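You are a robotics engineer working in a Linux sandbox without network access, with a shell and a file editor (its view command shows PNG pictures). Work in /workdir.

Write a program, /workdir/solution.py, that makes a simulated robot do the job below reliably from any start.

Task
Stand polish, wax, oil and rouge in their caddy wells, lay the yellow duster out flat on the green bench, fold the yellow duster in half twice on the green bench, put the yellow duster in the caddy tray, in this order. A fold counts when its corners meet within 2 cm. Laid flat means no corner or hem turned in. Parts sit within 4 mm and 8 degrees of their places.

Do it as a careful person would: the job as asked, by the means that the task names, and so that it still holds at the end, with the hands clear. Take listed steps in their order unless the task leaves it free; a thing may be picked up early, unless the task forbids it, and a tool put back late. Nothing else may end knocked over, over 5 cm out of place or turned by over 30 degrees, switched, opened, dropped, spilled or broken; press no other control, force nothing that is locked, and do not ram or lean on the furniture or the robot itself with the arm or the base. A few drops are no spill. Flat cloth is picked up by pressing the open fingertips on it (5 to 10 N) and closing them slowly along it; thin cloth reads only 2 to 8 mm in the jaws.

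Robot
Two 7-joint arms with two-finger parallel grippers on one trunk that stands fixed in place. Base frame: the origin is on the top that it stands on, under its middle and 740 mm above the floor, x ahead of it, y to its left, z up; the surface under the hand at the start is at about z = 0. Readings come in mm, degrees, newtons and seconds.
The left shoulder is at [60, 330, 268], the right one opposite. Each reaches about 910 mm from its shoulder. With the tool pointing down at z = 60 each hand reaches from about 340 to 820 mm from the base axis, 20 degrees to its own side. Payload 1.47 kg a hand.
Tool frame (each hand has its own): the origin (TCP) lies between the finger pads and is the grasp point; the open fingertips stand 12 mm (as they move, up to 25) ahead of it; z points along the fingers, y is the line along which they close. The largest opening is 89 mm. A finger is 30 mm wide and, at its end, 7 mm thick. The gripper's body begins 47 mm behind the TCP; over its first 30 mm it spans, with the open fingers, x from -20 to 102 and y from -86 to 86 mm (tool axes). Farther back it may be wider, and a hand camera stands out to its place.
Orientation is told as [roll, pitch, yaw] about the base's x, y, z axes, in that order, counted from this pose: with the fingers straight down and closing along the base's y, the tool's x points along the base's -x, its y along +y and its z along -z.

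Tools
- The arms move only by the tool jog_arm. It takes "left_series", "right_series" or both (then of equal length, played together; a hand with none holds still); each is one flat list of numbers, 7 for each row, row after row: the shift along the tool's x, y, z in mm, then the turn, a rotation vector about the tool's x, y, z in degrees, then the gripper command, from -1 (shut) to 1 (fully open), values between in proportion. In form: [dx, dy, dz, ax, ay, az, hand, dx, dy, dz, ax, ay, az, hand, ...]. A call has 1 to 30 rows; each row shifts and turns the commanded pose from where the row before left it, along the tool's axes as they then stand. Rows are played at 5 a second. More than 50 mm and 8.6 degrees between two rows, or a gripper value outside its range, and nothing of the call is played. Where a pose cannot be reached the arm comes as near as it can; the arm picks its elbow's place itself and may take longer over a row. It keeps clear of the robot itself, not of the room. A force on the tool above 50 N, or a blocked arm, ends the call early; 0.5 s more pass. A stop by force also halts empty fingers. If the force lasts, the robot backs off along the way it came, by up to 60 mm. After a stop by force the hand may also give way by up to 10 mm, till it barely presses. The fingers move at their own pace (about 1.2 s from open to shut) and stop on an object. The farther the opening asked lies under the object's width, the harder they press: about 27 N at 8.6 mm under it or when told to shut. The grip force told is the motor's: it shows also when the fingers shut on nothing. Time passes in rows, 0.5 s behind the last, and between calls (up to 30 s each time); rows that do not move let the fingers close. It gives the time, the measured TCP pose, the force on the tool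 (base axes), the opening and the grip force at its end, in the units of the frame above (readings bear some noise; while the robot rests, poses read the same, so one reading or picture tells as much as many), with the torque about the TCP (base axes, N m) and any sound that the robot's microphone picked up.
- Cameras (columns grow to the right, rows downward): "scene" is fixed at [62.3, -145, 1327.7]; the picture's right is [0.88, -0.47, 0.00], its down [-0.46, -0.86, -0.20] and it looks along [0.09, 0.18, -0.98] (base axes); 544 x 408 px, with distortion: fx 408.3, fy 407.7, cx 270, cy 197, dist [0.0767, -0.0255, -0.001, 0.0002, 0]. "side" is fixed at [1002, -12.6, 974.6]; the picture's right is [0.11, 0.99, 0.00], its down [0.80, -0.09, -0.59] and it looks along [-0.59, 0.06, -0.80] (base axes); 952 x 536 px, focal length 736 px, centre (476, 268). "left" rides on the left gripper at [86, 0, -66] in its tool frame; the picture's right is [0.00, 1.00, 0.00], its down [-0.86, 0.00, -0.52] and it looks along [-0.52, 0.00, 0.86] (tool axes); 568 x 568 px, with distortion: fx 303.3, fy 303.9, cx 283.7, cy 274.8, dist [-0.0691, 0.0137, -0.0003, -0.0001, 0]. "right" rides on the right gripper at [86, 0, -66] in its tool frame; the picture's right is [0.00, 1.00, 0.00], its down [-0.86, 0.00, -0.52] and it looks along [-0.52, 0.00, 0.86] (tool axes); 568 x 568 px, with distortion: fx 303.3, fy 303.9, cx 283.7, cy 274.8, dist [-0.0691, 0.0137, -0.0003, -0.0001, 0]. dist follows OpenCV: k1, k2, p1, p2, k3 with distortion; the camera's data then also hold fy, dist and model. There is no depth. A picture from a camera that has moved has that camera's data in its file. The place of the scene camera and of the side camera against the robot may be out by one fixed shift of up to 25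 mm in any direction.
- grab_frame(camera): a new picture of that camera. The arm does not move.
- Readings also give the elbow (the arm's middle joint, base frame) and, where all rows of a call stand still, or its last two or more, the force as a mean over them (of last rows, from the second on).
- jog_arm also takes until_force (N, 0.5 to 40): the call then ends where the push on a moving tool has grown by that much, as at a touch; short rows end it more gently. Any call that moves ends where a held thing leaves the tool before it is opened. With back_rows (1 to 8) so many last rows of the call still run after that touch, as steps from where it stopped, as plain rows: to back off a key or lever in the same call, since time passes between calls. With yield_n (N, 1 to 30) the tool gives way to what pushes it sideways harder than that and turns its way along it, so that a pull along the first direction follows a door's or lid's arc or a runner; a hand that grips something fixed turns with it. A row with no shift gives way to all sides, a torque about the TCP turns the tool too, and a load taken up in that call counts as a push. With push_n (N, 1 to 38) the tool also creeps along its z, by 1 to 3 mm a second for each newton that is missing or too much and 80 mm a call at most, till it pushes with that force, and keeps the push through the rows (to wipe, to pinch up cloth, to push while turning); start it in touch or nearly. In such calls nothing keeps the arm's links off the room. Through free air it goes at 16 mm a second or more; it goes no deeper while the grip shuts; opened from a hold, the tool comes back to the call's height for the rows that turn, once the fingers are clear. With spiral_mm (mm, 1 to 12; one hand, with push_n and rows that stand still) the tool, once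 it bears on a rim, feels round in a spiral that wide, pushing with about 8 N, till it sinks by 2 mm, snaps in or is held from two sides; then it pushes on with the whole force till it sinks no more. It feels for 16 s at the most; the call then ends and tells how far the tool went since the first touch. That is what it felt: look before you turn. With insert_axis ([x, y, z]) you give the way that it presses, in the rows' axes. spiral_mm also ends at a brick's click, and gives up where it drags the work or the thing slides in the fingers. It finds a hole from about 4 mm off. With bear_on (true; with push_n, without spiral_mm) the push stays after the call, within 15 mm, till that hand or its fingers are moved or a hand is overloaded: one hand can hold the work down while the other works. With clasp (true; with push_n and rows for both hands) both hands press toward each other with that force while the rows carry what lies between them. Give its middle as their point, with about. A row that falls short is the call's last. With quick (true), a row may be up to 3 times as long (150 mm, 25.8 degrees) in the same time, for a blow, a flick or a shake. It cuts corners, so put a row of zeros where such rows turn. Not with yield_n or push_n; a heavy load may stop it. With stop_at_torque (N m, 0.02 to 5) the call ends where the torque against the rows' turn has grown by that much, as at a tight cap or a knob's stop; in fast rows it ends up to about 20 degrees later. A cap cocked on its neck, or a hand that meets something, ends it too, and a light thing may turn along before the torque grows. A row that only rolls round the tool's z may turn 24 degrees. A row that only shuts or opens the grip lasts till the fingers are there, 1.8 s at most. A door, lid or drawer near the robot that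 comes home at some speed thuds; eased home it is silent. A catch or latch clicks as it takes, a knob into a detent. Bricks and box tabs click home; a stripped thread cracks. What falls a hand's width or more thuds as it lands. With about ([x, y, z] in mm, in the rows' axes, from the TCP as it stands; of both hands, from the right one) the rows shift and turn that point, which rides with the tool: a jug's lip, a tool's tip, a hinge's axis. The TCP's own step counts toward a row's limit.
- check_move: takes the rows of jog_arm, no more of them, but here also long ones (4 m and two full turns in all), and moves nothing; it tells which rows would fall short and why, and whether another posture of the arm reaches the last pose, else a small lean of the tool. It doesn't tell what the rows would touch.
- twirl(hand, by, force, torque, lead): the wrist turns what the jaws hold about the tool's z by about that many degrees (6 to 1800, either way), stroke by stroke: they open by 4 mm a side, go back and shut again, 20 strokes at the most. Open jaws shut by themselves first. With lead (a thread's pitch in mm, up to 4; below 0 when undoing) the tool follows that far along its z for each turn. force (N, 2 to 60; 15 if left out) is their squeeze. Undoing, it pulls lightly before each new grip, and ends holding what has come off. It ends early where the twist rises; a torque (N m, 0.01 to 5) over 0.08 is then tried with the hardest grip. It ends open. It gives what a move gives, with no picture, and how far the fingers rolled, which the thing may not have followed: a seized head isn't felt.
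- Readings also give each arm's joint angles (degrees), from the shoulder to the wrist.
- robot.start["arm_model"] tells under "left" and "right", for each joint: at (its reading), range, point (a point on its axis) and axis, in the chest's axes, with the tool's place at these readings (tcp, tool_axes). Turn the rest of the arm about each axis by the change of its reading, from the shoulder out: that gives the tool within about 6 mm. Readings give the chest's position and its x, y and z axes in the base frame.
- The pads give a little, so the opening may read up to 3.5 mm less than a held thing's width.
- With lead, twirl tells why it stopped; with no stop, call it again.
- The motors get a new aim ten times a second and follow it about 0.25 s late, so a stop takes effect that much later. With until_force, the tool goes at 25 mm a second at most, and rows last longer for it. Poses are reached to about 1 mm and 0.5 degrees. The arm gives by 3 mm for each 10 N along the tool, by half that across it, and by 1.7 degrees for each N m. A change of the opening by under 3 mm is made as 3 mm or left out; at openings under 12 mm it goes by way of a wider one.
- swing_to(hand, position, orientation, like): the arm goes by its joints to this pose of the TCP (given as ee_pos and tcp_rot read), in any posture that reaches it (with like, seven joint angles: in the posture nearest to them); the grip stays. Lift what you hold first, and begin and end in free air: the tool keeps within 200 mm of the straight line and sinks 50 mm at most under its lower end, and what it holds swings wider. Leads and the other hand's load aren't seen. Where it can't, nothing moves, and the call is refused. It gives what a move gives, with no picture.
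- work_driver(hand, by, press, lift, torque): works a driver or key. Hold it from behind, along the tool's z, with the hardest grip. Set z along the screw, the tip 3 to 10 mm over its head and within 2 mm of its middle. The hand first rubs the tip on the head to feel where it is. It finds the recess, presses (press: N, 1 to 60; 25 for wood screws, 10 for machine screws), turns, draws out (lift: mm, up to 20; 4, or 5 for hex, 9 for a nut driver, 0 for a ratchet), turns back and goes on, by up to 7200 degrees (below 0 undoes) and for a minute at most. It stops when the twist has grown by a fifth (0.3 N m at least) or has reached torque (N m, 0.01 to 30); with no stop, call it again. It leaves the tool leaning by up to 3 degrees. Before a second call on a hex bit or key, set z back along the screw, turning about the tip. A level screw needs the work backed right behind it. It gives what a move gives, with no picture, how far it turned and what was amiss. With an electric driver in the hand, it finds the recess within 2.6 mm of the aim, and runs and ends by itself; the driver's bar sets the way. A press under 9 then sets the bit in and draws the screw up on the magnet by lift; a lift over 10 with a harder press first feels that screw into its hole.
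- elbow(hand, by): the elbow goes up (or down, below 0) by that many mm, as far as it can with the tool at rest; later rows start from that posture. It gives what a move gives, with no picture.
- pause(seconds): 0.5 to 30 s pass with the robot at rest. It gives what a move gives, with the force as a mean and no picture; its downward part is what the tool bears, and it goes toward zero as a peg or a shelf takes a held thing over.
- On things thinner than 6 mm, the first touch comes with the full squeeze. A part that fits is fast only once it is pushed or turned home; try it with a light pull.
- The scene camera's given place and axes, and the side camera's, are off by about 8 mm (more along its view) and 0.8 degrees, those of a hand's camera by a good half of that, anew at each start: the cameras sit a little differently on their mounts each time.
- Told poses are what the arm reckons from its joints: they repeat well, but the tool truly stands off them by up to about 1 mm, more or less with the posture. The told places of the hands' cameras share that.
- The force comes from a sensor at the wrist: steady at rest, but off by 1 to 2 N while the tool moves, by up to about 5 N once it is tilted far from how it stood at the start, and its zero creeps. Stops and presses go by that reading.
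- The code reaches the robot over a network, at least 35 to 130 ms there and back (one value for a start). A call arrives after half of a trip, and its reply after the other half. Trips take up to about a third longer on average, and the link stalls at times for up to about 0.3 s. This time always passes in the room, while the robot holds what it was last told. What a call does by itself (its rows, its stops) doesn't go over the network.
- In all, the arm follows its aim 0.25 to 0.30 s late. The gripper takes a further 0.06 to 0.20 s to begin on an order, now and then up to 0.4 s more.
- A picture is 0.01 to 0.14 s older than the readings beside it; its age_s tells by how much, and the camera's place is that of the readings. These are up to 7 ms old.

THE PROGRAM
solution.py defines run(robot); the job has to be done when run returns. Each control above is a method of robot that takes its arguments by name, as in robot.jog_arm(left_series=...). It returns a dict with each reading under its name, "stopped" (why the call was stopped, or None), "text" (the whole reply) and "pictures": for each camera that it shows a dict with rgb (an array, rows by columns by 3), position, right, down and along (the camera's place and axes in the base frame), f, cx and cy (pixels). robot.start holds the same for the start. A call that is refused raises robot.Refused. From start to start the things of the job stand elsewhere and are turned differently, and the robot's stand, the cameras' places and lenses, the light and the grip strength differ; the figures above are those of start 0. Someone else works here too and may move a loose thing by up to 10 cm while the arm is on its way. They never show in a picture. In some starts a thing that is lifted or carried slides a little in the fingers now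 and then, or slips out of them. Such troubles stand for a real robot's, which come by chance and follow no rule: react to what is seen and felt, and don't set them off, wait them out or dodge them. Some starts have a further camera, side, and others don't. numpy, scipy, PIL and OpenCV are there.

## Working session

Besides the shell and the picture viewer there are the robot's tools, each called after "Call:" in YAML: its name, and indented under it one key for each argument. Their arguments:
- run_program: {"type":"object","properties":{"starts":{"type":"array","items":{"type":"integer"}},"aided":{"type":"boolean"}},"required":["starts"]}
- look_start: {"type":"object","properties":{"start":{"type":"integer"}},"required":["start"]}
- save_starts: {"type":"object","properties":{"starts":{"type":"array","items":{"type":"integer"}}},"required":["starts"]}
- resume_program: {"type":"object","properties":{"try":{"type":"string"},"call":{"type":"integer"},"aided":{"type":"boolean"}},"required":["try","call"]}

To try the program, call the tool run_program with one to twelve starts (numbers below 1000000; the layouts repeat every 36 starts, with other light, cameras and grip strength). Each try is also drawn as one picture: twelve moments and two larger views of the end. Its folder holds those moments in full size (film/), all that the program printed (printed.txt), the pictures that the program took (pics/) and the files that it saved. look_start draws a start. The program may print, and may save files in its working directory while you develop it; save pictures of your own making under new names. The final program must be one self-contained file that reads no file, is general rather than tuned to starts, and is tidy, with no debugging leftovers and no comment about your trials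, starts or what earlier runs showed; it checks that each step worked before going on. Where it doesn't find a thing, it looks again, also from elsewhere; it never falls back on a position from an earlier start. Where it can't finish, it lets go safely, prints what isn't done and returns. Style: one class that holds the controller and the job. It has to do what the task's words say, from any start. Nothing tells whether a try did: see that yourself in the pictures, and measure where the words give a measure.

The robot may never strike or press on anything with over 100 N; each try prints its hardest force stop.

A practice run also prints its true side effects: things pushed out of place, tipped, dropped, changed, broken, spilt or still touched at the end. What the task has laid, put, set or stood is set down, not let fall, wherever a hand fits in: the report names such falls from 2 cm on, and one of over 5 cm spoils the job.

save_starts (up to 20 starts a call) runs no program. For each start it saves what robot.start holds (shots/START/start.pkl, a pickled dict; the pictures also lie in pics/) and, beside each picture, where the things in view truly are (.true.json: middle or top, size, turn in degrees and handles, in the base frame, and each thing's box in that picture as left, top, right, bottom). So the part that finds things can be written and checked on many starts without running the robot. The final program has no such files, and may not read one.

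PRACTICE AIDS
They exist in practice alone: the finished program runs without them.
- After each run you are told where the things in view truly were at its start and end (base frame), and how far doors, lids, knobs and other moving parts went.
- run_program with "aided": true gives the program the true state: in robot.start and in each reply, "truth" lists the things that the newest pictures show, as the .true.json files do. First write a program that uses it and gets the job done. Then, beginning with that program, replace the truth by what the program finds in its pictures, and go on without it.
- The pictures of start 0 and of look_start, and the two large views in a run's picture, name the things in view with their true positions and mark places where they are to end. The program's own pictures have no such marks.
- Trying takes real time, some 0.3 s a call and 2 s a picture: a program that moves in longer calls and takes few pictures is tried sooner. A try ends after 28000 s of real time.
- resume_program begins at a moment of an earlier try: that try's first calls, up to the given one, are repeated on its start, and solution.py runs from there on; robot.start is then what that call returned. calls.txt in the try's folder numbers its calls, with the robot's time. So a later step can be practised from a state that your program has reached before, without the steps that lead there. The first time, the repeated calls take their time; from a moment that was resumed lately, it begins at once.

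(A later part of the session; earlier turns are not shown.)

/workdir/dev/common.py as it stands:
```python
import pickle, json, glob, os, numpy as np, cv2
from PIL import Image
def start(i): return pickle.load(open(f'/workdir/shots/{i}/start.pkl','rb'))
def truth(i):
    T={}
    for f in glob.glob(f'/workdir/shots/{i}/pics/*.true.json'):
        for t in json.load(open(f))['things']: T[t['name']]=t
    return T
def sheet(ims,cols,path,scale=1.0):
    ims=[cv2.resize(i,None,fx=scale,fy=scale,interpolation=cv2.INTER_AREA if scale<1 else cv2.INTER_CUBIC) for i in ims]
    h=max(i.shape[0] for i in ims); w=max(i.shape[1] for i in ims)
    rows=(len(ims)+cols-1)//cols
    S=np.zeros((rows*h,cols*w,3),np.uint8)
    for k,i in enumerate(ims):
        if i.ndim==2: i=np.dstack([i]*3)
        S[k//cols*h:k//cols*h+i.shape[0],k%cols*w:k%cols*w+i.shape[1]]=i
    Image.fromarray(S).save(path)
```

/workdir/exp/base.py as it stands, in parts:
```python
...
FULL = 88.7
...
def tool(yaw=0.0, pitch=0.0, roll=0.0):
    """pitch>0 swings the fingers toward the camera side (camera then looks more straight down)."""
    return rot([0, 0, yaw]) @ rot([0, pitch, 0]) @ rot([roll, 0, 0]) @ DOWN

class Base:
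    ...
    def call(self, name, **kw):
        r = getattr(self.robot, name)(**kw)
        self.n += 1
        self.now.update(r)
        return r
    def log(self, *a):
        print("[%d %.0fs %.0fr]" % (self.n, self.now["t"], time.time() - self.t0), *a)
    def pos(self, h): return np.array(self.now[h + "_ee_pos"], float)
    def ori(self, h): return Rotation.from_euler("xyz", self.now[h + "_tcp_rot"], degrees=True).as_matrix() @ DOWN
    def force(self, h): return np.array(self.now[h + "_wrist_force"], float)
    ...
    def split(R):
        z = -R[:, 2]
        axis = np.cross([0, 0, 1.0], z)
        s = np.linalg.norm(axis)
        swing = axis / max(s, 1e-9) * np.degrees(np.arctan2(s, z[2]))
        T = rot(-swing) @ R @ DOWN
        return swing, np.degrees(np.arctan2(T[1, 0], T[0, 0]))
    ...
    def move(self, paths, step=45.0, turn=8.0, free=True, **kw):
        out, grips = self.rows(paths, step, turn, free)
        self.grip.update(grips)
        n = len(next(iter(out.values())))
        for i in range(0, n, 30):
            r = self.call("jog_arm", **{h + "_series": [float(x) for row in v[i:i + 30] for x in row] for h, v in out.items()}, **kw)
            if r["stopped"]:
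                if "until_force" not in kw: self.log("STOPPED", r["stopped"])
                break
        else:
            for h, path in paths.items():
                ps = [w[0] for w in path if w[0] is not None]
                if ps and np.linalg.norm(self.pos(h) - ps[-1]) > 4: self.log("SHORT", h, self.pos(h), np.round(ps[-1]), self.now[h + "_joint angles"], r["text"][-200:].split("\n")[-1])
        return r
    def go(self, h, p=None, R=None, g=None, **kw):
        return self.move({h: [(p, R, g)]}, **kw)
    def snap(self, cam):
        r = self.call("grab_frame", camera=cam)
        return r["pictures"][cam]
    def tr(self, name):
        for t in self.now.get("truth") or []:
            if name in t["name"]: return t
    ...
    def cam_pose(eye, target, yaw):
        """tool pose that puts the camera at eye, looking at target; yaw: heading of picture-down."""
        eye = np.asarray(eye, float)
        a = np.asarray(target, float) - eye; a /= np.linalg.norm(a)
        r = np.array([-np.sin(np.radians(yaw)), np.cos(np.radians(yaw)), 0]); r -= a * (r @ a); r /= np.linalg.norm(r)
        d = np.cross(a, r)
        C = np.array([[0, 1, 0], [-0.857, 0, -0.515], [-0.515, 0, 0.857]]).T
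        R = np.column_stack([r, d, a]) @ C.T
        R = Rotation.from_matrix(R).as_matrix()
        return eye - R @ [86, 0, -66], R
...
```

```bash
cd /workdir; ls runs; for d in $(ls -d runs/* | tail -4); do echo $d; cat $d/printed.txt; done
```

```text
003_start0
004_start0
004_start15
004_start2
004_start5
runs/004_start0
[0 0s 0r] start ([[371, -63, 1], [417, -174, 5], [308, -81, 41], [298, -28, 12]], 'top', 62.0, 'open', 0.22) jaws [88.7, 88.7] F [[0.0, 0.0, 0.0], [0.0, 0.0, 0.0]]
[3 7s 13r] touch right [ 316.6 -110.6   34.8] [0.3 0.  0.4]
[4 17s 45r] pinched right [ 318.  -109.6   31.1] [0.7 0.  6.5] 7.7 7.8
[6 20s 63r] hung ([[393, -88, 250], [414, -167, 190], [378, -123, 400], [364, -77, 230]], 'top', 416.0, 'open', 0.13) jaws [88.7, 6.0] F [[0.0, 0.3, 0.2], [-0.1, 0.2, -0.6]]
[8 27s 88r] dragged ([[357, -94, 12], [403, -122, 25], [248, -171, 24], [333, -41, 4]], 'top', 71.0, 'open', 0.22) jaws [88.7, 5.6] F [[0.1, 0.3, 0.3], [0.2, 0.2, 1.7]]
[11 31s 103r] laid ([[372, -89, 1], [407, -113, 26], [215, -186, 1], [327, -36, 2]], 'top', 59.0, 'open', 0.25) jaws [88.7, 60.0] F [[0.2, 0.2, 0.1], [0.4, 0.4, -0.7]]
[13 35s 112r] touch right [ 389.2 -123.7   27.2] [-0.3 -0.2  2.1]
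[14 40s 128r] pinched right [ 389.6 -123.6   27.3] [-2.1 -0.9  7.8] 10.9 26.8
[15 40s 130r] pinch ([[380, -76, 1], [386, -110, 23], [215, -186, 1], [325, -33, 1]], 'top', 55.0, 'open', 0.27) jaws [88.7, 10.9] F [[0.3, 0.3, 0.1], [-2.1, -0.9, 7.8]]
[18 44s 149r] hung ([[473, -140, 156], [420, -98, 475], [468, -54, 152], [413, -80, 16]], 'top', 475.0, 'open', 0.13) jaws [88.7, 10.4] F [[0.1, 0.1, 0.2], [-0.1, 0.1, -0.5]]
[19 47s 156r] SHORT right [505.7 -30.9 479.7] [ 230 -200   40] [35.8, 35.9, -8.1, 21.2, 5.9, 122.7, -89.9] chest axes: [[1.0, 0.0, 0.0], [0.0, 1.0, 0.0], [0.0, 0.0, 1.0]]
[20 47s 158r] dragged ([[527, -109, 159], [509, -28, 477], [566, -16, 154], [477, -36, 16]], 'top', 477.0, 'open', 0.14) jaws [88.7, 10.4] F [[0.2, 0.3, 0.2], [-0.2, 0.2, -0.5]]
[23 53s 174r] laid ([[521, -94, 1], [617, -35, -85], [571, 1, 1], [475, -12, 1]], 'top', 77.0, 'open', 0.24) jaws [88.7, 60.4] F [[0.1, 0.0, 0.1], [0.6, 0.6, -0.8]]
[25 58s 185r] touch right [596.5 -33.5  28.1] [-0.4  0.2  2.4]
[26 62s 198r] pinched right [597.4 -33.1  27.2] [-0.1 -0.3  7.7] 2.4 26.7
[27 62s 200r] pinch ([[527, -99, 1], [644, -18, -76], [572, 2, 1], [474, -12, 1]], 'top', 56.0, 'open', 0.24) jaws [88.7, 2.4] F [[0.2, 0.1, 0.3], [-0.1, -0.3, 7.7]]
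[30 67s 215r] hung ([[444, -138, 258], [457, -85, 363], [472, -60, 225], [396, -131, 161]], 'top', 467.0, 'open', 0.15) jaws [88.7, 2.4] F [[0.2, 0.0, 0.1], [-0.1, 0.4, -0.2]]
[31 69s 221r] SHORT right [506.6 -32.4 478.7] [ 230 -200   40] [38.1, 37.9, -20.9, 18.3, 15.5, 124.3, -58.7] chest axes: [[1.0, 0.0, 0.0], [0.0, 1.0, 0.0], [0.0, 0.0, 1.0]]
[32 69s 223r] dragged ([[531, -77, 260], [542, -17, 364], [552, 6, 225], [485, -82, 164]], 'top', 469.0, 'open', 0.14) jaws [88.7, 2.4] F [[0.2, 0.0, 0.2], [0.2, 0.1, -0.1]]
[35 75s 235r] laid ([[541, -103, 1], [588, 19, -111], [553, 53, 2], [468, -40, 1]], 'top', 58.0, 'open', 0.26) jaws [88.7, 60.4] F [[0.2, 0.2, -0.1], [0.6, 0.7, -0.4]]
runs/004_start15
[0 0s 0r] start ([[373, -59, 1], [444, -151, 4], [326, -74, 48], [310, -32, 1]], 'top', 61.0, 'open', 0.21) jaws [88.8, 88.8] F [[0.0, 0.0, 0.0], [0.0, 0.0, 0.0]]
[3 7s 12r] touch right [ 334.2 -105.5   31.5] [0.4 0.1 1.6]
[4 16s 41r] pinched right [ 334.4 -105.9   29.7] [-1.4 -1.   6.8] 6.3 7.1
[6 20s 56r] hung ([[357, -95, 250], [378, -198, 184], [380, -117, 402], [343, -165, 213]], 'top', 421.0, 'open', 0.12) jaws [88.8, 3.7] F [[0.1, -0.1, 0.0], [0.0, -0.3, -0.3]]
[8 26s 83r] dragged ([[316, -97, 1], [411, -164, 1], [248, -165, 24], [345, -113, 1]], 'top', 79.0, 'open', 0.22) jaws [88.8, 3.7] F [[0.2, -0.1, -0.1], [0.2, 0.6, 2.1]]
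[11 31s 94r] laid ([[315, -84, 1], [412, -163, 1], [241, -168, 10], [342, -109, 1]], 'top', 58.0, 'open', 0.24) jaws [88.8, 59.6] F [[0.2, -0.1, 0.0], [1.1, 1.4, 1.2]]
[13 35s 100r] touch right [ 391.7 -168.3   27.3] [ 0.  -0.1  2.2]
[14 39s 115r] pinched right [ 393.5 -167.8   27.5] [0.6 0.3 6.4] 2.2 27.6
[15 39s 117r] pinch ([[316, -82, 1], [396, -165, 0], [238, -171, 7], [342, -108, 1]], 'top', 59.0, 'open', 0.23) jaws [88.8, 2.2] F [[0.1, -0.1, -0.1], [0.6, 0.3, 6.4]]
[16 43s 136r] SHORT right [421.5 -99.6 476. ] [ 420 -100  480] [31.7, -2.5, 0.9, 78.3, -0.2, 104.1, -72.6] chest axes: [[1.0, 0.0, 0.0], [0.0, 1.0, 0.0], [0.0, 0.0, 1.0]]
[18 43s 139r] hung ([[392, -27, 214], [450, -111, 423], [406, -153, 183], [473, -100, 68]], 'top', 463.0, 'open', 0.13) jaws [88.8, 2.2] F [[0.2, -0.1, -0.1], [-0.3, -0.1, -0.6]]
[19 45s 146r] SHORT right [506.8 -31.  478.7] [ 230 -200   40] [33.4, 34.7, 1.9, 23.5, -1.6, 121.5, -71.0] chest axes: [[1.0, 0.0001, 0.0], [-0.0001, 1.0, 0.0], [0.0, 0.0, 1.0]]
[20 45s 147r] dragged ([[492, 19, 217], [536, -42, 427], [474, -109, 187], [553, -46, 69]], 'top', 465.0, 'open', 0.13) jaws [88.8, 2.2] F [[0.2, 0.0, -0.1], [-0.2, -0.1, -0.1]]
[23 52s 160r] laid ([[495, 51, 5], [415, -52, 36], [443, -100, 1], [542, -29, 1]], 'top', 68.0, 'open', 0.25) jaws [88.8, 60.3] F [[0.2, 0.1, -0.1], [1.0, 1.2, 1.3]]
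[25 57s 171r] touch right [494.8  28.9  30. ] [ 0.4 -0.5  2.1]
[26 67s 207r] pinched right [495.4  29.7  29. ] [ 0.4 -0.9  7.7] 4.1 9.3
[27 67s 209r] pinch ([[494, 57, 1], [425, -47, 27], [444, -100, 1], [542, -29, 1]], 'top', 49.0, 'open', 0.25) jaws [88.8, 4.1] F [[0.3, 0.0, 0.0], [0.4, -0.9, 7.7]]
[28 71s 222r] SHORT right [421.6 -98.8 476.2] [ 420 -100  480] [36.8, -2.6, -4.2, 78.3, 0.1, 104.0, 37.0] chest axes: [[1.0, 0.0, 0.0], [0.0, 1.0, 0.0], [0.0, 0.0, 1.0]]
[30 71s 225r] hung ([[446, -93, 405], [375, -158, 252], [435, -111, 201], [442, -37, 302]], 'top', 471.0, 'open', 0.17) jaws [88.8, 3.3] F [[0.3, 0.0, -0.2], [0.0, -0.1, -0.4]]
[31 73s 231r] SHORT right [505.6 -31.3 479. ] [ 230 -200   40] [34.5, 37.8, -3.7, 17.7, 3.0, 124.2, 37.7] chest axes: [[1.0, 0.0, 0.0], [0.0, 1.0, 0.0], [0.0, 0.0, 1.0]]
[32 73s 233r] dragged ([[530, -36, 402], [464, -99, 255], [528, -52, 203], [541, 24, 301]], 'top', 473.0, 'open', 0.18) jaws [88.8, 3.7] F [[0.4, -0.1, -0.1], [-0.4, -0.5, 0.6]]
[35 80s 244r] laid ([[523, 8, 12], [418, -138, 1], [524, -51, 1], [570, -22, 20]], 'top', 69.0, 'open', 0.27) jaws [88.8, 59.9] F [[0.3, 0.0, -0.1], [1.0, 0.8, 1.2]]
runs/004_start2
[0 0s 0r] start ([[392, 4, 1], [470, -76, 1], [328, -20, 64], [330, 35, 1]], 'top', 76.0, 'open', 0.21) jaws [88.8, 88.8] F [[0.0, 0.0, 0.0], [0.0, 0.0, 0.0]]
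[3 7s 18r] touch right [359.6 -44.5  32.5] [-0.2  0.2  1.6]
[4 12s 34r] pinched right [360.4 -43.7  32.6] [ 0.5 -0.5  6.7] 10.4 27.2
[5 16s 45r] SHORT right [ 379.6 -151.8  416.3] [ 380 -150  420] [25.3, -18.9, 3.0, 104.9, 1.1, 94.3, -61.7] chest axes: [[1.0, 0.0, 0.0], [0.0, 1.0, 0.0], [0.0, 0.0, 1.0]]
[6 16s 47r] hung ([[380, -119, 1], [321, -177, 97], [384, -117, 410], [441, -126, 128]], 'top', 419.0, 'open', 0.12) jaws [88.8, 9.6] F [[0.4, 0.2, -0.2], [-0.2, 0.0, -0.1]]
[8 22s 64r] dragged ([[548, -55, 1], [412, -105, 1], [252, -164, 37], [406, 17, 1]], 'top', 44.0, 'open', 0.41) jaws [88.8, 9.6] F [[0.3, 0.2, -0.1], [-0.3, 0.2, 0.5]]
[11 27s 74r] laid ([[549, -55, 1], [412, -105, 1], [201, -194, 1], [406, 17, 1]], 'top', 34.0, 'open', 0.42) jaws [88.8, 60.0] F [[0.3, 0.2, -0.2], [-0.4, 0.6, -0.1]]
[13 31s 84r] touch right [528.3 -62.   27. ] [0.5 0.9 1.4]
[14 37s 99r] pinched right [528.9 -61.8  26.7] [-0.8  0.9  6.8] 0.0 22.8
[15 37s 101r] pinch ([[539, -59, 1], [416, -100, 1], [217, -206, 1], [403, 23, 1]], 'top', 32.0, 'open', 0.4) jaws [88.8, 0.0] F [[0.0, 0.4, -0.2], [-0.8, 0.9, 6.8]]
[16 38s 103r] STOPPED stopped in row 3 (right hand): the held thing left the tool; the commanded pose is now the measured one
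[18 38s 106r] hung ([[544, -50, 1], [416, -100, 1], [217, -206, 1], [403, 23, 1]], 'top', 32.0, 'open', 0.41) jaws [88.8, 0.0] F [[0.2, 0.2, -0.2], [-0.3, 0.3, -0.2]]
[20 45s 113r] SHORT right [ 381.6 -107.8  280.7] [ 230 -200   40] [48.4, -17.4, -12.3, 125.6, -3.6, 71.2, -72.6] chest axes: [[1.0, 0.0, 0.0], [0.0, 1.0, 0.0], [0.0, 0.0, 1.0]]
[21 45s 114r] dragged ([[544, -50, 1], [416, -100, 1], [217, -206, 1], [403, 23, 1]], 'top', 32.0, 'open', 0.41) jaws [88.8, 0.0] F [[0.2, 0.0, -0.2], [-0.4, 0.8, -0.1]]
[24 50s 121r] laid ([[544, -50, 1], [416, -100, 1], [217, -206, 1], [403, 23, 1]], 'top', 32.0, 'open', 0.41) jaws [88.8, 60.0] F [[0.3, 0.1, -0.2], [-0.4, 0.3, 0.9]]
[26 54s 127r] touch right [524.3 -58.2  26.9] [0.1 0.3 1.9]
[27 59s 142r] pinched right [525.7 -58.   26.8] [-0.7  0.   7.2] 2.0 28.1
[28 59s 144r] pinch ([[538, -52, 1], [423, -96, 1], [233, -213, 1], [400, 29, 1]], 'top', 32.0, 'open', 0.39) jaws [88.8, 2.0] F [[0.3, 0.3, -0.2], [-0.7, 0.0, 7.2]]
[29 63s 160r] SHORT right [422.1 -97.2 476.4] [ 420 -100  480] [57.6, -2.6, -23.8, 78.0, -0.9, 104.0, -79.5] chest axes: [[1.0, 0.0, 0.0], [0.0, 1.0, 0.0], [0.0, 0.0, 1.0]]
[31 63s 164r] hung ([[463, -83, 419], [469, -107, 237], [464, -131, 105], [417, -25, 193]], 'top', 475.0, 'open', 0.13) jaws [88.8, 2.0] F [[0.3, 0.4, -0.1], [0.4, 0.2, -0.3]]
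[32 65s 172r] SHORT right [506.9 -31.9 479.5] [ 230 -200   40] [40.2, 37.7, -29.4, 19.4, 21.6, 124.2, -84.3] chest axes: [[1.0, 0.0, 0.0], [0.0, 1.0, 0.0], [0.0, 0.0, 1.0]]
[33 65s 173r] dragged ([[546, -18, 420], [545, -60, 239], [526, -94, 109], [516, 17, 195]], 'top', 478.0, 'open', 0.14) jaws [88.8, 2.0] F [[0.3, 0.4, -0.1], [0.0, 0.8, 0.0]]
[36 71s 185r] laid ([[584, -8, 1], [568, -9, 1], [548, -70, 1], [527, 77, 1]], 'top', 81.0, 'open', 0.19) jaws [88.8, 60.4] F [[0.2, 0.4, -0.1], [-0.2, 0.3, 0.8]]
runs/004_start5
[0 0s 0r] start ([[355, -3, 1], [451, -48, 1], [312, -40, 55], [294, -10, 5]], 'top', 61.0, 'open', 0.21) jaws [88.8, 88.8] F [[0.0, 0.0, 0.0], [0.0, 0.0, 0.0]]
[3 7s 15r] touch right [333.1 -62.1  32.2] [0.1 0.4 0.9]
[4 12s 30r] pinched right [334.8 -60.7  31.2] [0.6 0.3 6.4] 12.4 16.7
[6 15s 43r] hung ([[387, -145, 1], [332, -180, 101], [376, -131, 412], [458, -148, 114]], 'top', 420.0, 'open', 0.1) jaws [88.8, 12.0] F [[0.1, -0.1, -0.1], [-0.1, 0.1, 0.1]]
[8 22s 62r] dragged ([[531, -93, 31], [477, -125, 2], [244, -180, 38], [459, -25, 31]], 'top', 54.0, 'open', 0.3) jaws [88.8, 12.0] F [[0.0, 0.0, -0.1], [0.6, 0.2, 0.3]]
[11 26s 70r] laid ([[531, -93, 31], [477, -125, 2], [230, -189, 30], [459, -24, 31]], 'top', 54.0, 'open', 0.3) jaws [88.8, 60.0] F [[0.0, -0.1, -0.2], [0.7, 0.4, -0.7]]
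[13 31s 80r] touch right [508.6 -92.   30.3] [0.3 0.  1.4]
[14 36s 101r] pinched right [510.7 -92.1  29.9] [ 1.1 -0.3  6.2] 1.6 23.1
[15 36s 103r] pinch ([[542, -79, 11], [491, -127, 2], [234, -198, 28], [476, -46, 35]], 'top', 49.0, 'open', 0.31) jaws [88.8, 1.6] F [[-0.2, 0.1, 0.0], [1.1, -0.3, 6.2]]
[16 40s 122r] SHORT right [419.5 -98.6 475.7] [ 420 -100  480] [34.8, -2.7, -1.9, 78.4, -0.2, 104.3, -56.3] chest axes: [[1.0, 0.0, 0.0], [0.0, 1.0, 0.0], [0.0, 0.0, 1.0]]
[18 40s 125r] hung ([[432, -105, 276], [445, -92, 342], [406, -153, 110], [455, -71, 305]], 'top', 460.0, 'open', 0.14) jaws [88.8, 1.6] F [[-0.2, 0.0, -0.1], [0.1, 0.1, -0.2]]
[19 42s 131r] SHORT right [505.8 -32.1 478.4] [ 230 -200   40] [34.1, 36.8, -1.2, 19.5, 0.7, 123.6, -55.6] chest axes: [[1.0, 0.0001, 0.0], [-0.0001, 1.0, 0.0], [0.0, 0.0, 1.0]]
[20 42s 133r] dragged ([[513, -40, 279], [531, -27, 345], [469, -89, 114], [541, -6, 308]], 'top', 463.0, 'open', 0.15) jaws [88.8, 1.6] F [[-0.1, 0.0, -0.1], [-0.2, 0.1, -0.7]]
[23 49s 147r] laid ([[520, -24, 12], [528, -38, 30], [455, -53, 1], [567, 9, 15]], 'top', 71.0, 'open', 0.22) jaws [88.8, 59.6] F [[-0.1, -0.2, 0.0], [0.3, 0.5, -0.2]]
[25 54s 158r] touch right [545.3   5.1  32.7] [0.2 0.1 1.1]
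[26 57s 175r] pinched right [546.    5.9  30.8] [-0.9 -0.2  6.1] 2.4 23.2
[27 57s 177r] pinch ([[527, -25, 1], [530, -30, 11], [450, -61, 1], [556, 7, 3]], 'top', 49.0, 'open', 0.24) jaws [88.8, 2.4] F [[0.0, 0.0, -0.1], [-0.9, -0.2, 6.1]]
[28 61s 195r] SHORT right [ 418.3 -101.1  476.2] [ 420 -100  480] [54.6, -3.1, -20.7, 78.6, -1.3, 104.5, -67.3] chest axes: [[1.0, 0.0, 0.0], [0.0, 1.0, 0.0], [0.0, 0.0, 1.0]]
[30 61s 198r] hung ([[406, -141, 401], [344, -101, 343], [421, -77, 167], [407, -141, 392]], 'top', 471.0, 'open', 0.14) jaws [88.8, 2.4] F [[0.2, -0.1, 0.2], [-0.2, 0.2, -0.5]]
[31 64s 204r] SHORT right [504.7 -32.9 479.8] [ 230 -200   40] [40.8, 36.0, -26.5, 22.3, 18.1, 123.2, -71.8] chest axes: [[1.0, 0.0, 0.0], [0.0, 1.0, 0.0], [0.0, 0.0, 1.0]]
[32 64s 206r] dragged ([[486, -74, 407], [418, -4, 345], [483, -32, 171], [487, -74, 399]], 'top', 475.0, 'open', 0.13) jaws [88.8, 2.4] F [[0.2, -0.3, 0.1], [-0.3, 0.1, -0.2]]
[35 70s 217r] laid ([[519, -268, 5], [436, -76, 3], [524, 8, 1], [557, -152, 30]], 'top', 66.0, 'open', 0.3) jaws [88.8, 60.4] F [[0.1, 0.1, 0.0], [0.7, 0.0, -0.4]]
```

```bash
cd /workdir; cat > dev/pics.py <<'E'
import sys,glob,os
sys.path.insert(0,'/workdir/dev')
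from common import *
# usage: pics.py out cols scale pattern...
out,cols,sc=sys.argv[1],int(sys.argv[2]),float(sys.argv[3])
ims=[]
for p in sys.argv[4:]:
    for f in sorted(glob.glob('/workdir/runs/'+p)):
        if not f.endswith('.png') or '/000_' in f: continue
        im=np.array(Image.open(f).convert('RGB'))
        if im.shape[1]==952: im=im[:,192:760]
        im=np.ascontiguousarray(im)
        cv2.putText(im,f.split('/')[3].replace('start','s')+' '+os.path.basename(f)[:-4],(5,25),0,0.8,(255,60,60),2); ims.append(im)
sheet(ims,cols,'/workdir/viz/'+out+'.png',sc); print(len(ims))
E
python3 dev/pics.py a 6 0.58 '004_start2/pics/*' '004_start5/pics/*[t].png'
```

```text
23
```

View /workdir/viz/a.png

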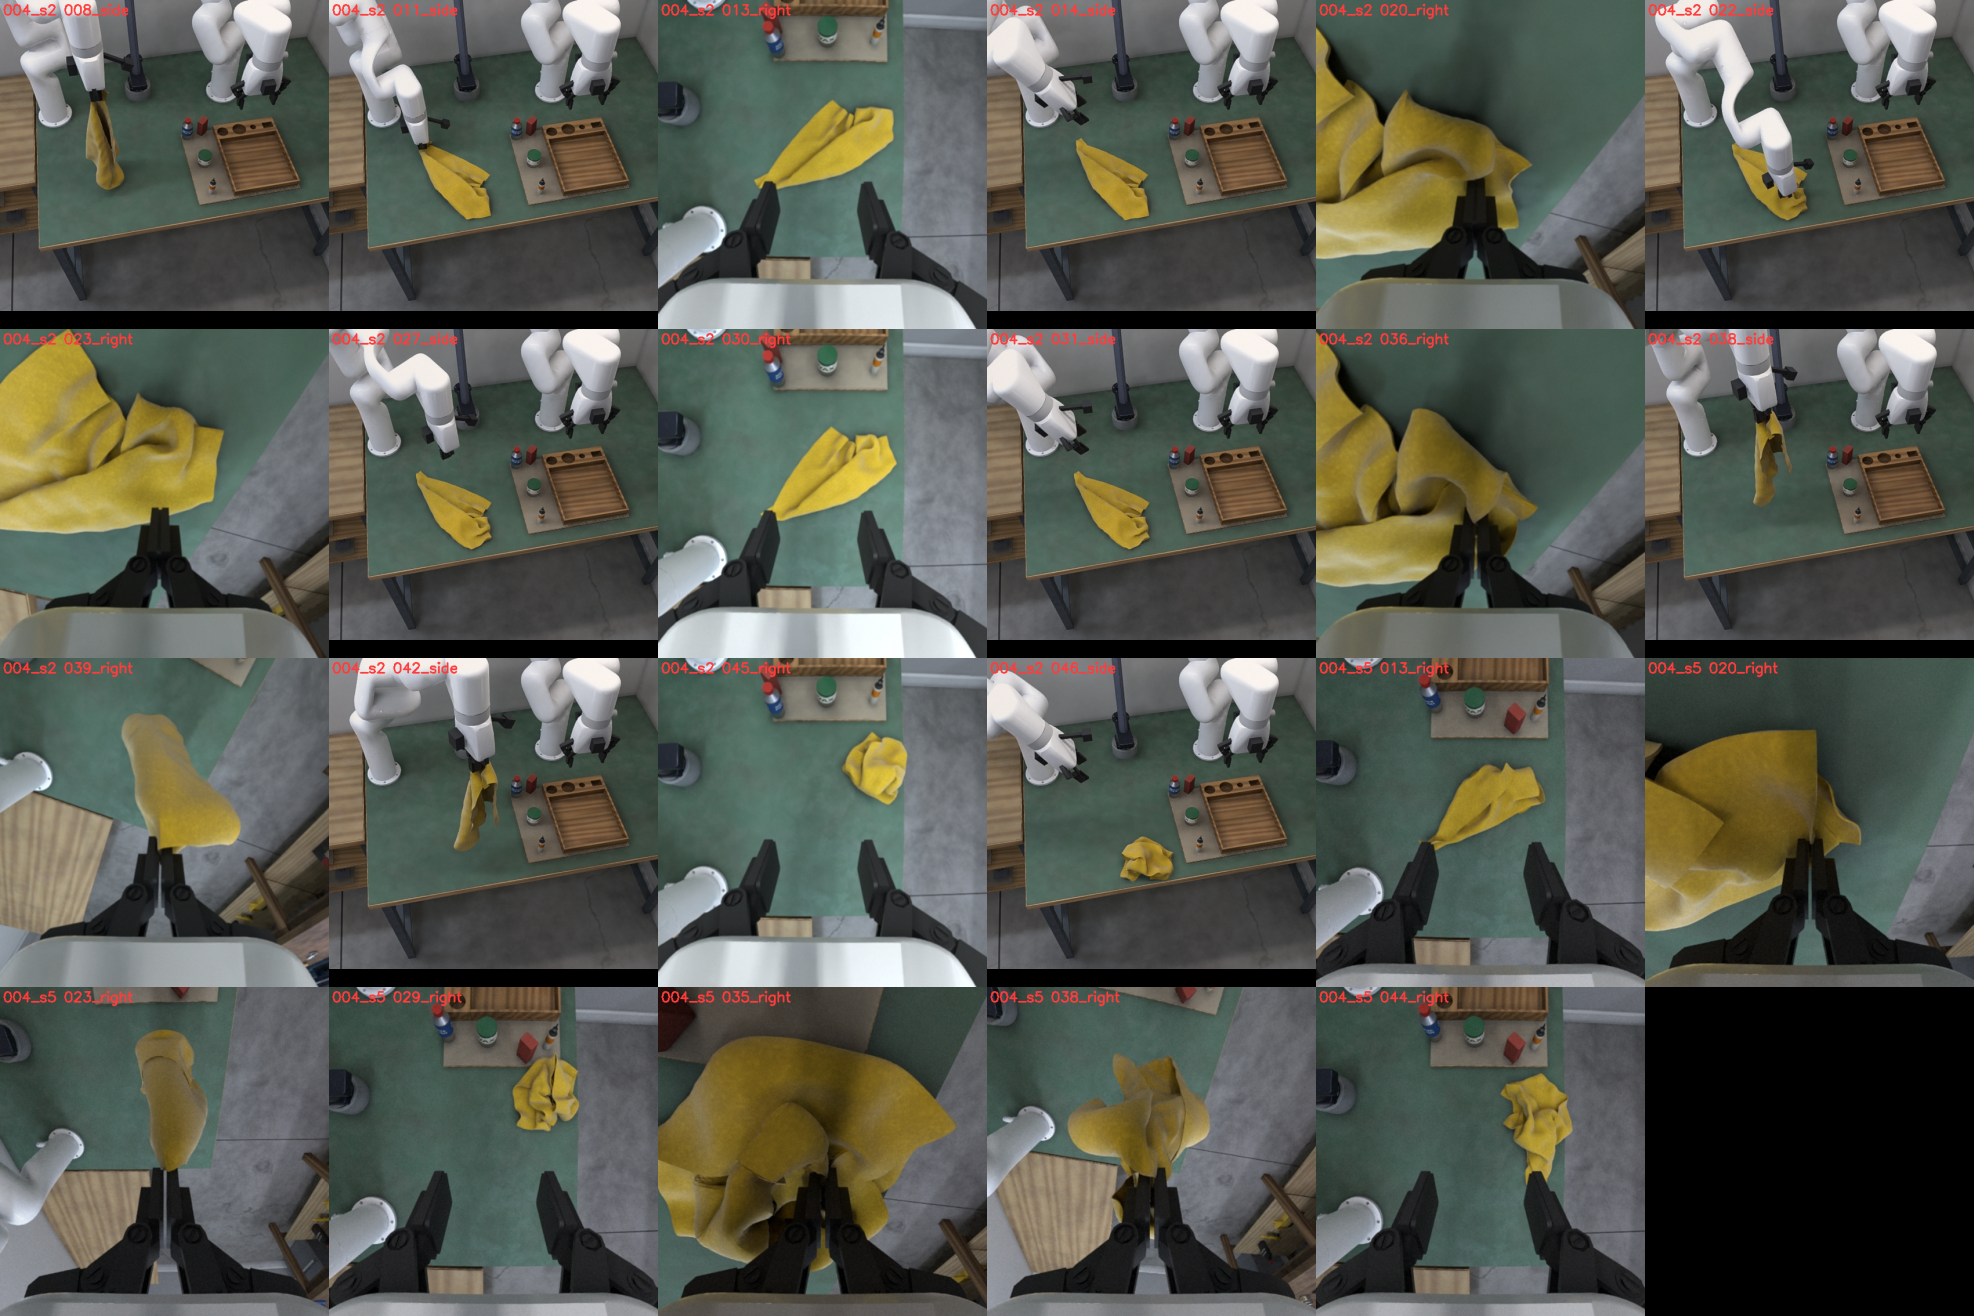

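```bash
cd /workdir/dev; cat >> common.py <<'E'
from scipy.spatial.transform import Rotation
DOWN=np.diag([-1.,1,-1])
def rot(v): return Rotation.from_rotvec(np.asarray(v,float),degrees=True).as_matrix()
def project(p,P):
    C=np.array([p['right'],p['down'],p['along']]); q=(P-p['position'])@C.T
    x=q[...,0]/q[...,2];y=q[...,1]/q[...,2]
    d=p.get('dist'); 
    if d is None: d=[0]*5
    r=x*x+y*y;k=1+r*(d[0]+r*(d[1]+r*d[4]))
    u=x*k+2*d[2]*x*y+d[3]*(r+2*x*x);v=y*k+d[2]*(r+2*y*y)+2*d[3]*x*y
    return np.stack([p['f']*u+p['cx'],p.get('fy',p['f'])*v+p['cy']],-1)
def ortho(p,x0,x1,y0,y1,z,res=1.0):
    X,Y=np.meshgrid(np.arange(x0,x1,res),np.arange(y0,y1,res),indexing='ij')
    uv=project(p,np.stack([X,Y,X*0+z],-1)).astype(np.float32)
    return cv2.remap(p['rgb'],uv[...,0],uv[...,1],cv2.INTER_CUBIC)
E
python3 - <<'E'
from common import *
for i in range(0,36,5):
    d=start(i)
    for h in ['left','right']:
        R=Rotation.from_euler('xyz',d[h+'_tcp_rot'],degrees=True).as_matrix()@DOWN
        p=d['pictures'][h]
        print(i,h,(R.T@(p['position']-d[h+'_ee_pos'])).round(1),(R.T@p['along']).round(3),(R.T@p['right']).round(3))
ims=[]
for i in [0,1,9]:
    p=start(i)['pictures']['left']
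    im=ortho(p,230,570,210,490,41,0.5)
    for y in range(220,490,20): cv2.line(im,((y-210)*2,0),((y-210)*2,12),(255,255,255),1); cv2.putText(im,str(y),((y-210)*2-12,24),0,0.35,(255,255,255))
    for x in range(240,570,20): cv2.line(im,(0,(x-230)*2),(12,(x-230)*2),(255,255,255),1); cv2.putText(im,str(x),(14,(x-230)*2+4),0,0.35,(255,255,255))
    ims.append(im)
sheet(ims,3,'../viz/a.png')
E
```

```text
0 left [ 85.9  -0.3 -66.7] [-0.517  0.     0.856] [-0.  1. -0.]
0 right [ 86.   -1.1 -67. ] [-0.516 -0.001  0.856] [-0.001  1.     0.   ]
5 left [ 86.3   0.3 -66.2] [-0.516  0.     0.857] [-0.002  1.    -0.001]
5 right [ 85.4   0.1 -66.8] [-0.516  0.001  0.856] [-0.     1.    -0.001]
10 left [ 85.9  -0.  -66.5] [-0.517  0.002  0.856] [ 0.001  1.    -0.002]
10 right [ 85.9  -1.  -67.4] [-0.517  0.001  0.856] [-0.     1.    -0.002]
15 left [ 86.7   0.  -66.3] [-0.517  0.002  0.856] [ 0.001  1.    -0.001]
15 right [ 86.4   0.8 -67.1] [-0.518 -0.     0.856] [-0.  1.  0.]
20 left [ 86.2  -0.3 -65.5] [-0.516 -0.001  0.856] [-0.     1.     0.001]
20 right [ 87.2   0.8 -66.8] [-0.516 -0.001  0.856] [-0.001  1.     0.   ]
25 left [ 86.1   0.5 -66.4] [-0.518  0.001  0.856] [ 0.     1.    -0.001]
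25 right [ 85.5  -0.1 -67.1] [-0.518  0.002  0.855] [ 0.001  1.    -0.002]
30 left [ 87.    0.  -66.6] [-0.517 -0.     0.856] [-0.  1.  0.]
30 right [ 86.6   0.7 -66.6] [-0.518 -0.     0.856] [-0.  1. -0.]
35 left [ 86.8  -0.1 -66.5] [-0.52   0.001  0.854] [ 0.001  1.    -0.   ]
35 right [ 86.9   0.5 -66.8] [-0.519  0.     0.855] [ 0.  1. -0.]
```

View /workdir/viz/a.png

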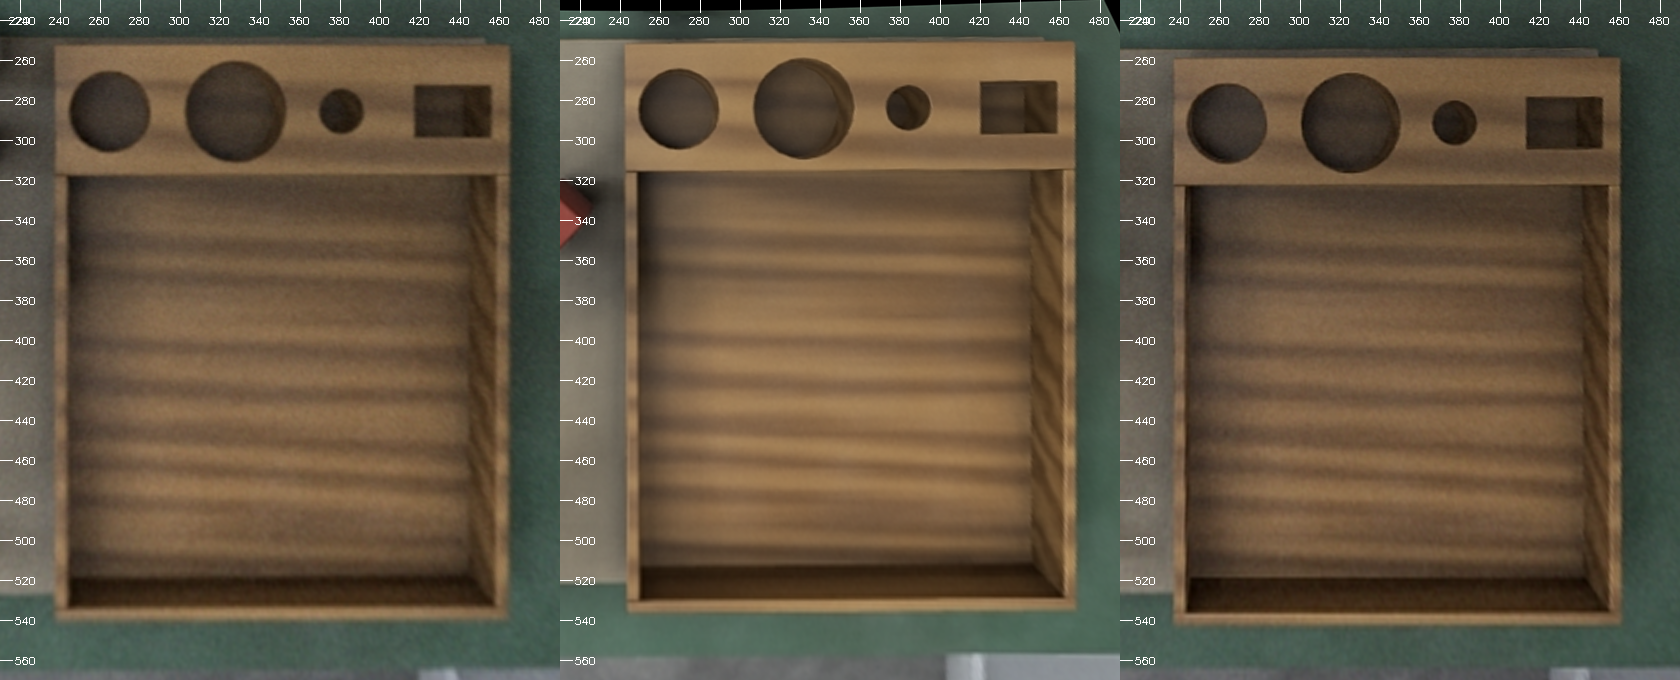

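```bash
cd /workdir/exp; python3 - <<'E'
s=open('base.py').read()
s=s.replace('''        print("[%d %.0fs %.0fr]" % (self.n, self.now["t"], time.time() - self.t0), *a)''','''        print("[%d %.0fs %.0fr]" % (self.n, self.now["t"], time.time() - self.t0), *a, file=open("log.txt", "a"))''')
s=s.replace(''', r["text"][-200:].split("\\n")[-1])''',''')''')
s=s.replace('''    def snap(self, cam):
        r = self.call("grab_frame", camera=cam)
        return r["pictures"][cam]''','''    def snap(self, cam, tag=""):
        r = self.call("grab_frame", camera=cam)
        p = dict(r["pictures"][cam])
        d = dict(p); d.update(tag=tag, cam=cam, truth=r.get("truth"), n=self.n, now={k: v for k, v in self.now.items() if k.startswith(("left", "right"))})
        d["rgb"] = cv2.imencode(".png", p["rgb"][..., ::-1])[1].tobytes()
        pickle.dump(d, open("p%03d_%s_%s.pkl" % (self.n, cam, tag), "wb"))
        return p''')
s=s.replace('''        C = np.array([[0, 1, 0], [-0.857, 0, -0.515], [-0.515, 0, 0.857]]).T''','''        C = np.array([[0, 1, 0], [-0.978, 0, -0.208], [-0.208, 0, 0.978]]).T''')
open('base.py','w').write(s)
E
cat > e2.py <<'E'
def run(robot):
    b = Base(robot)
    T = {t["name"]: t for t in robot.start["truth"]}
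    b.move({"left": [b.cam_pose([340, 210, 500], [370, 210, 0], 20)], "right": [([330, -300, 330], tool(-90), None)]})
    b.snap("left", "s1")
    b.go("left", *b.cam_pose([400, 110, 400], [390, 240, 0], 100)); b.snap("left", "s2")
    b.go("left", *b.cam_pose([470, 260, 400], [380, 230, 0], 190)); b.snap("left", "s3")
    cad = np.array(T["oak polishing caddy"]["centre"][:2])
    b.go("left", *b.cam_pose([cad[0] - 70, cad[1] - 20, 250], [cad[0] - 80, cad[1], 41], 150)); b.snap("left", "s4")
    items = [("brass polish bottle", -85, 55, 38, 90), ("wax tin", -23, 46, 48, 90), ("small oil bottle", 29, 55, 20, 90), ("red rouge bar", 84, 58, 24, 90)]
    for name, v, gh, w, pyaw in items:
        t = b.tr(name) or T[name]
        c = np.array(t["centre"]); key = name.split()[-2] if "wax" not in name else "wax"
        if t["tilt"] > 45:
            for yaw in (60, 150):
                e = c[:2] - 70 * np.array([np.cos(np.radians(yaw)), np.sin(np.radians(yaw))])
                b.go("left", *b.cam_pose([max(e[0], 260), min(e[1], 160), 270], c, yaw)); b.snap("left", key + "_lying")
            continue
        others = [np.array((b.tr(n) or T[n])["centre"][:2]) for n, *_ in items if n != name]
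        yaws = np.arange(60, 240, 10.0) if key != "rouge" else np.array([(t["yaw"] - 60) % 180 + 60])
        def room(y):
            d = np.array([-np.sin(np.radians(y)), np.cos(np.radians(y))])
            return min(70, min(np.linalg.norm(c[:2] + s * (w / 2 + 15) * d - o) for s in (-1, 1) for o in others)) - abs(y - 90) * 0.01
        yaw = max(yaws, key=room)
        b.go("left", [c[0], c[1], 190], tool(yaw + 60), FULL); b.snap("left", key + "_near1")
        b.go("left", [c[0], c[1], 140], tool(yaw)); b.snap("left", key + "_near2")
        foot = c[2] - t["size"][2] / 2
        b.move({"left": [(None, None, w + 24, 2), ([c[0], c[1], foot + gh], None, None), (None, None, w - 8, 4), (None, None, None, 2)]}, step=25)
        b.log(key, "grip", b.now["left_opening"], b.now["left_finger_force"], b.pos("left"))
        wx, wy = cad[0] - 110, cad[1] + v
        b.move({"left": [([c[0], c[1], gh + 125], None, None), ([wx, wy, gh + 125], tool(pyaw + 180 * (key == "polish" and 0)), None), ([wx, wy, gh + 41 + 12], None, None)]})
        b.snap("left", key + "_held"); b.log(key, "held", b.tr(name), b.pos("left"), b.now["left_joint angles"], b.now["left_elbow"])
        r = b.go("left", [wx, wy, gh + 8], until_force=4, step=5)
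        b.log(key, "down", b.pos("left"), "foot", b.pos("left")[2] - gh, b.force("left"), r["stopped"])
        if b.pos("left")[2] - gh > 37:
            r = b.move({"left": [(None, None, None, 3)]}, push_n=8, spiral_mm=4)
            b.log(key, "spiral", b.pos("left"), "foot", b.pos("left")[2] - gh, b.force("left"), r["stopped"], r["text"].split("\n")[-2:])
        p = b.pos("left")
        b.move({"left": [(None, None, w + 16, 3), ([p[0], p[1], 170], None, None)]})
        b.snap("left", key + "_placed"); b.log(key, "placed", b.tr(name))
E
cat base.py e2.py > ../solution.py
```

```text
(no output)
```

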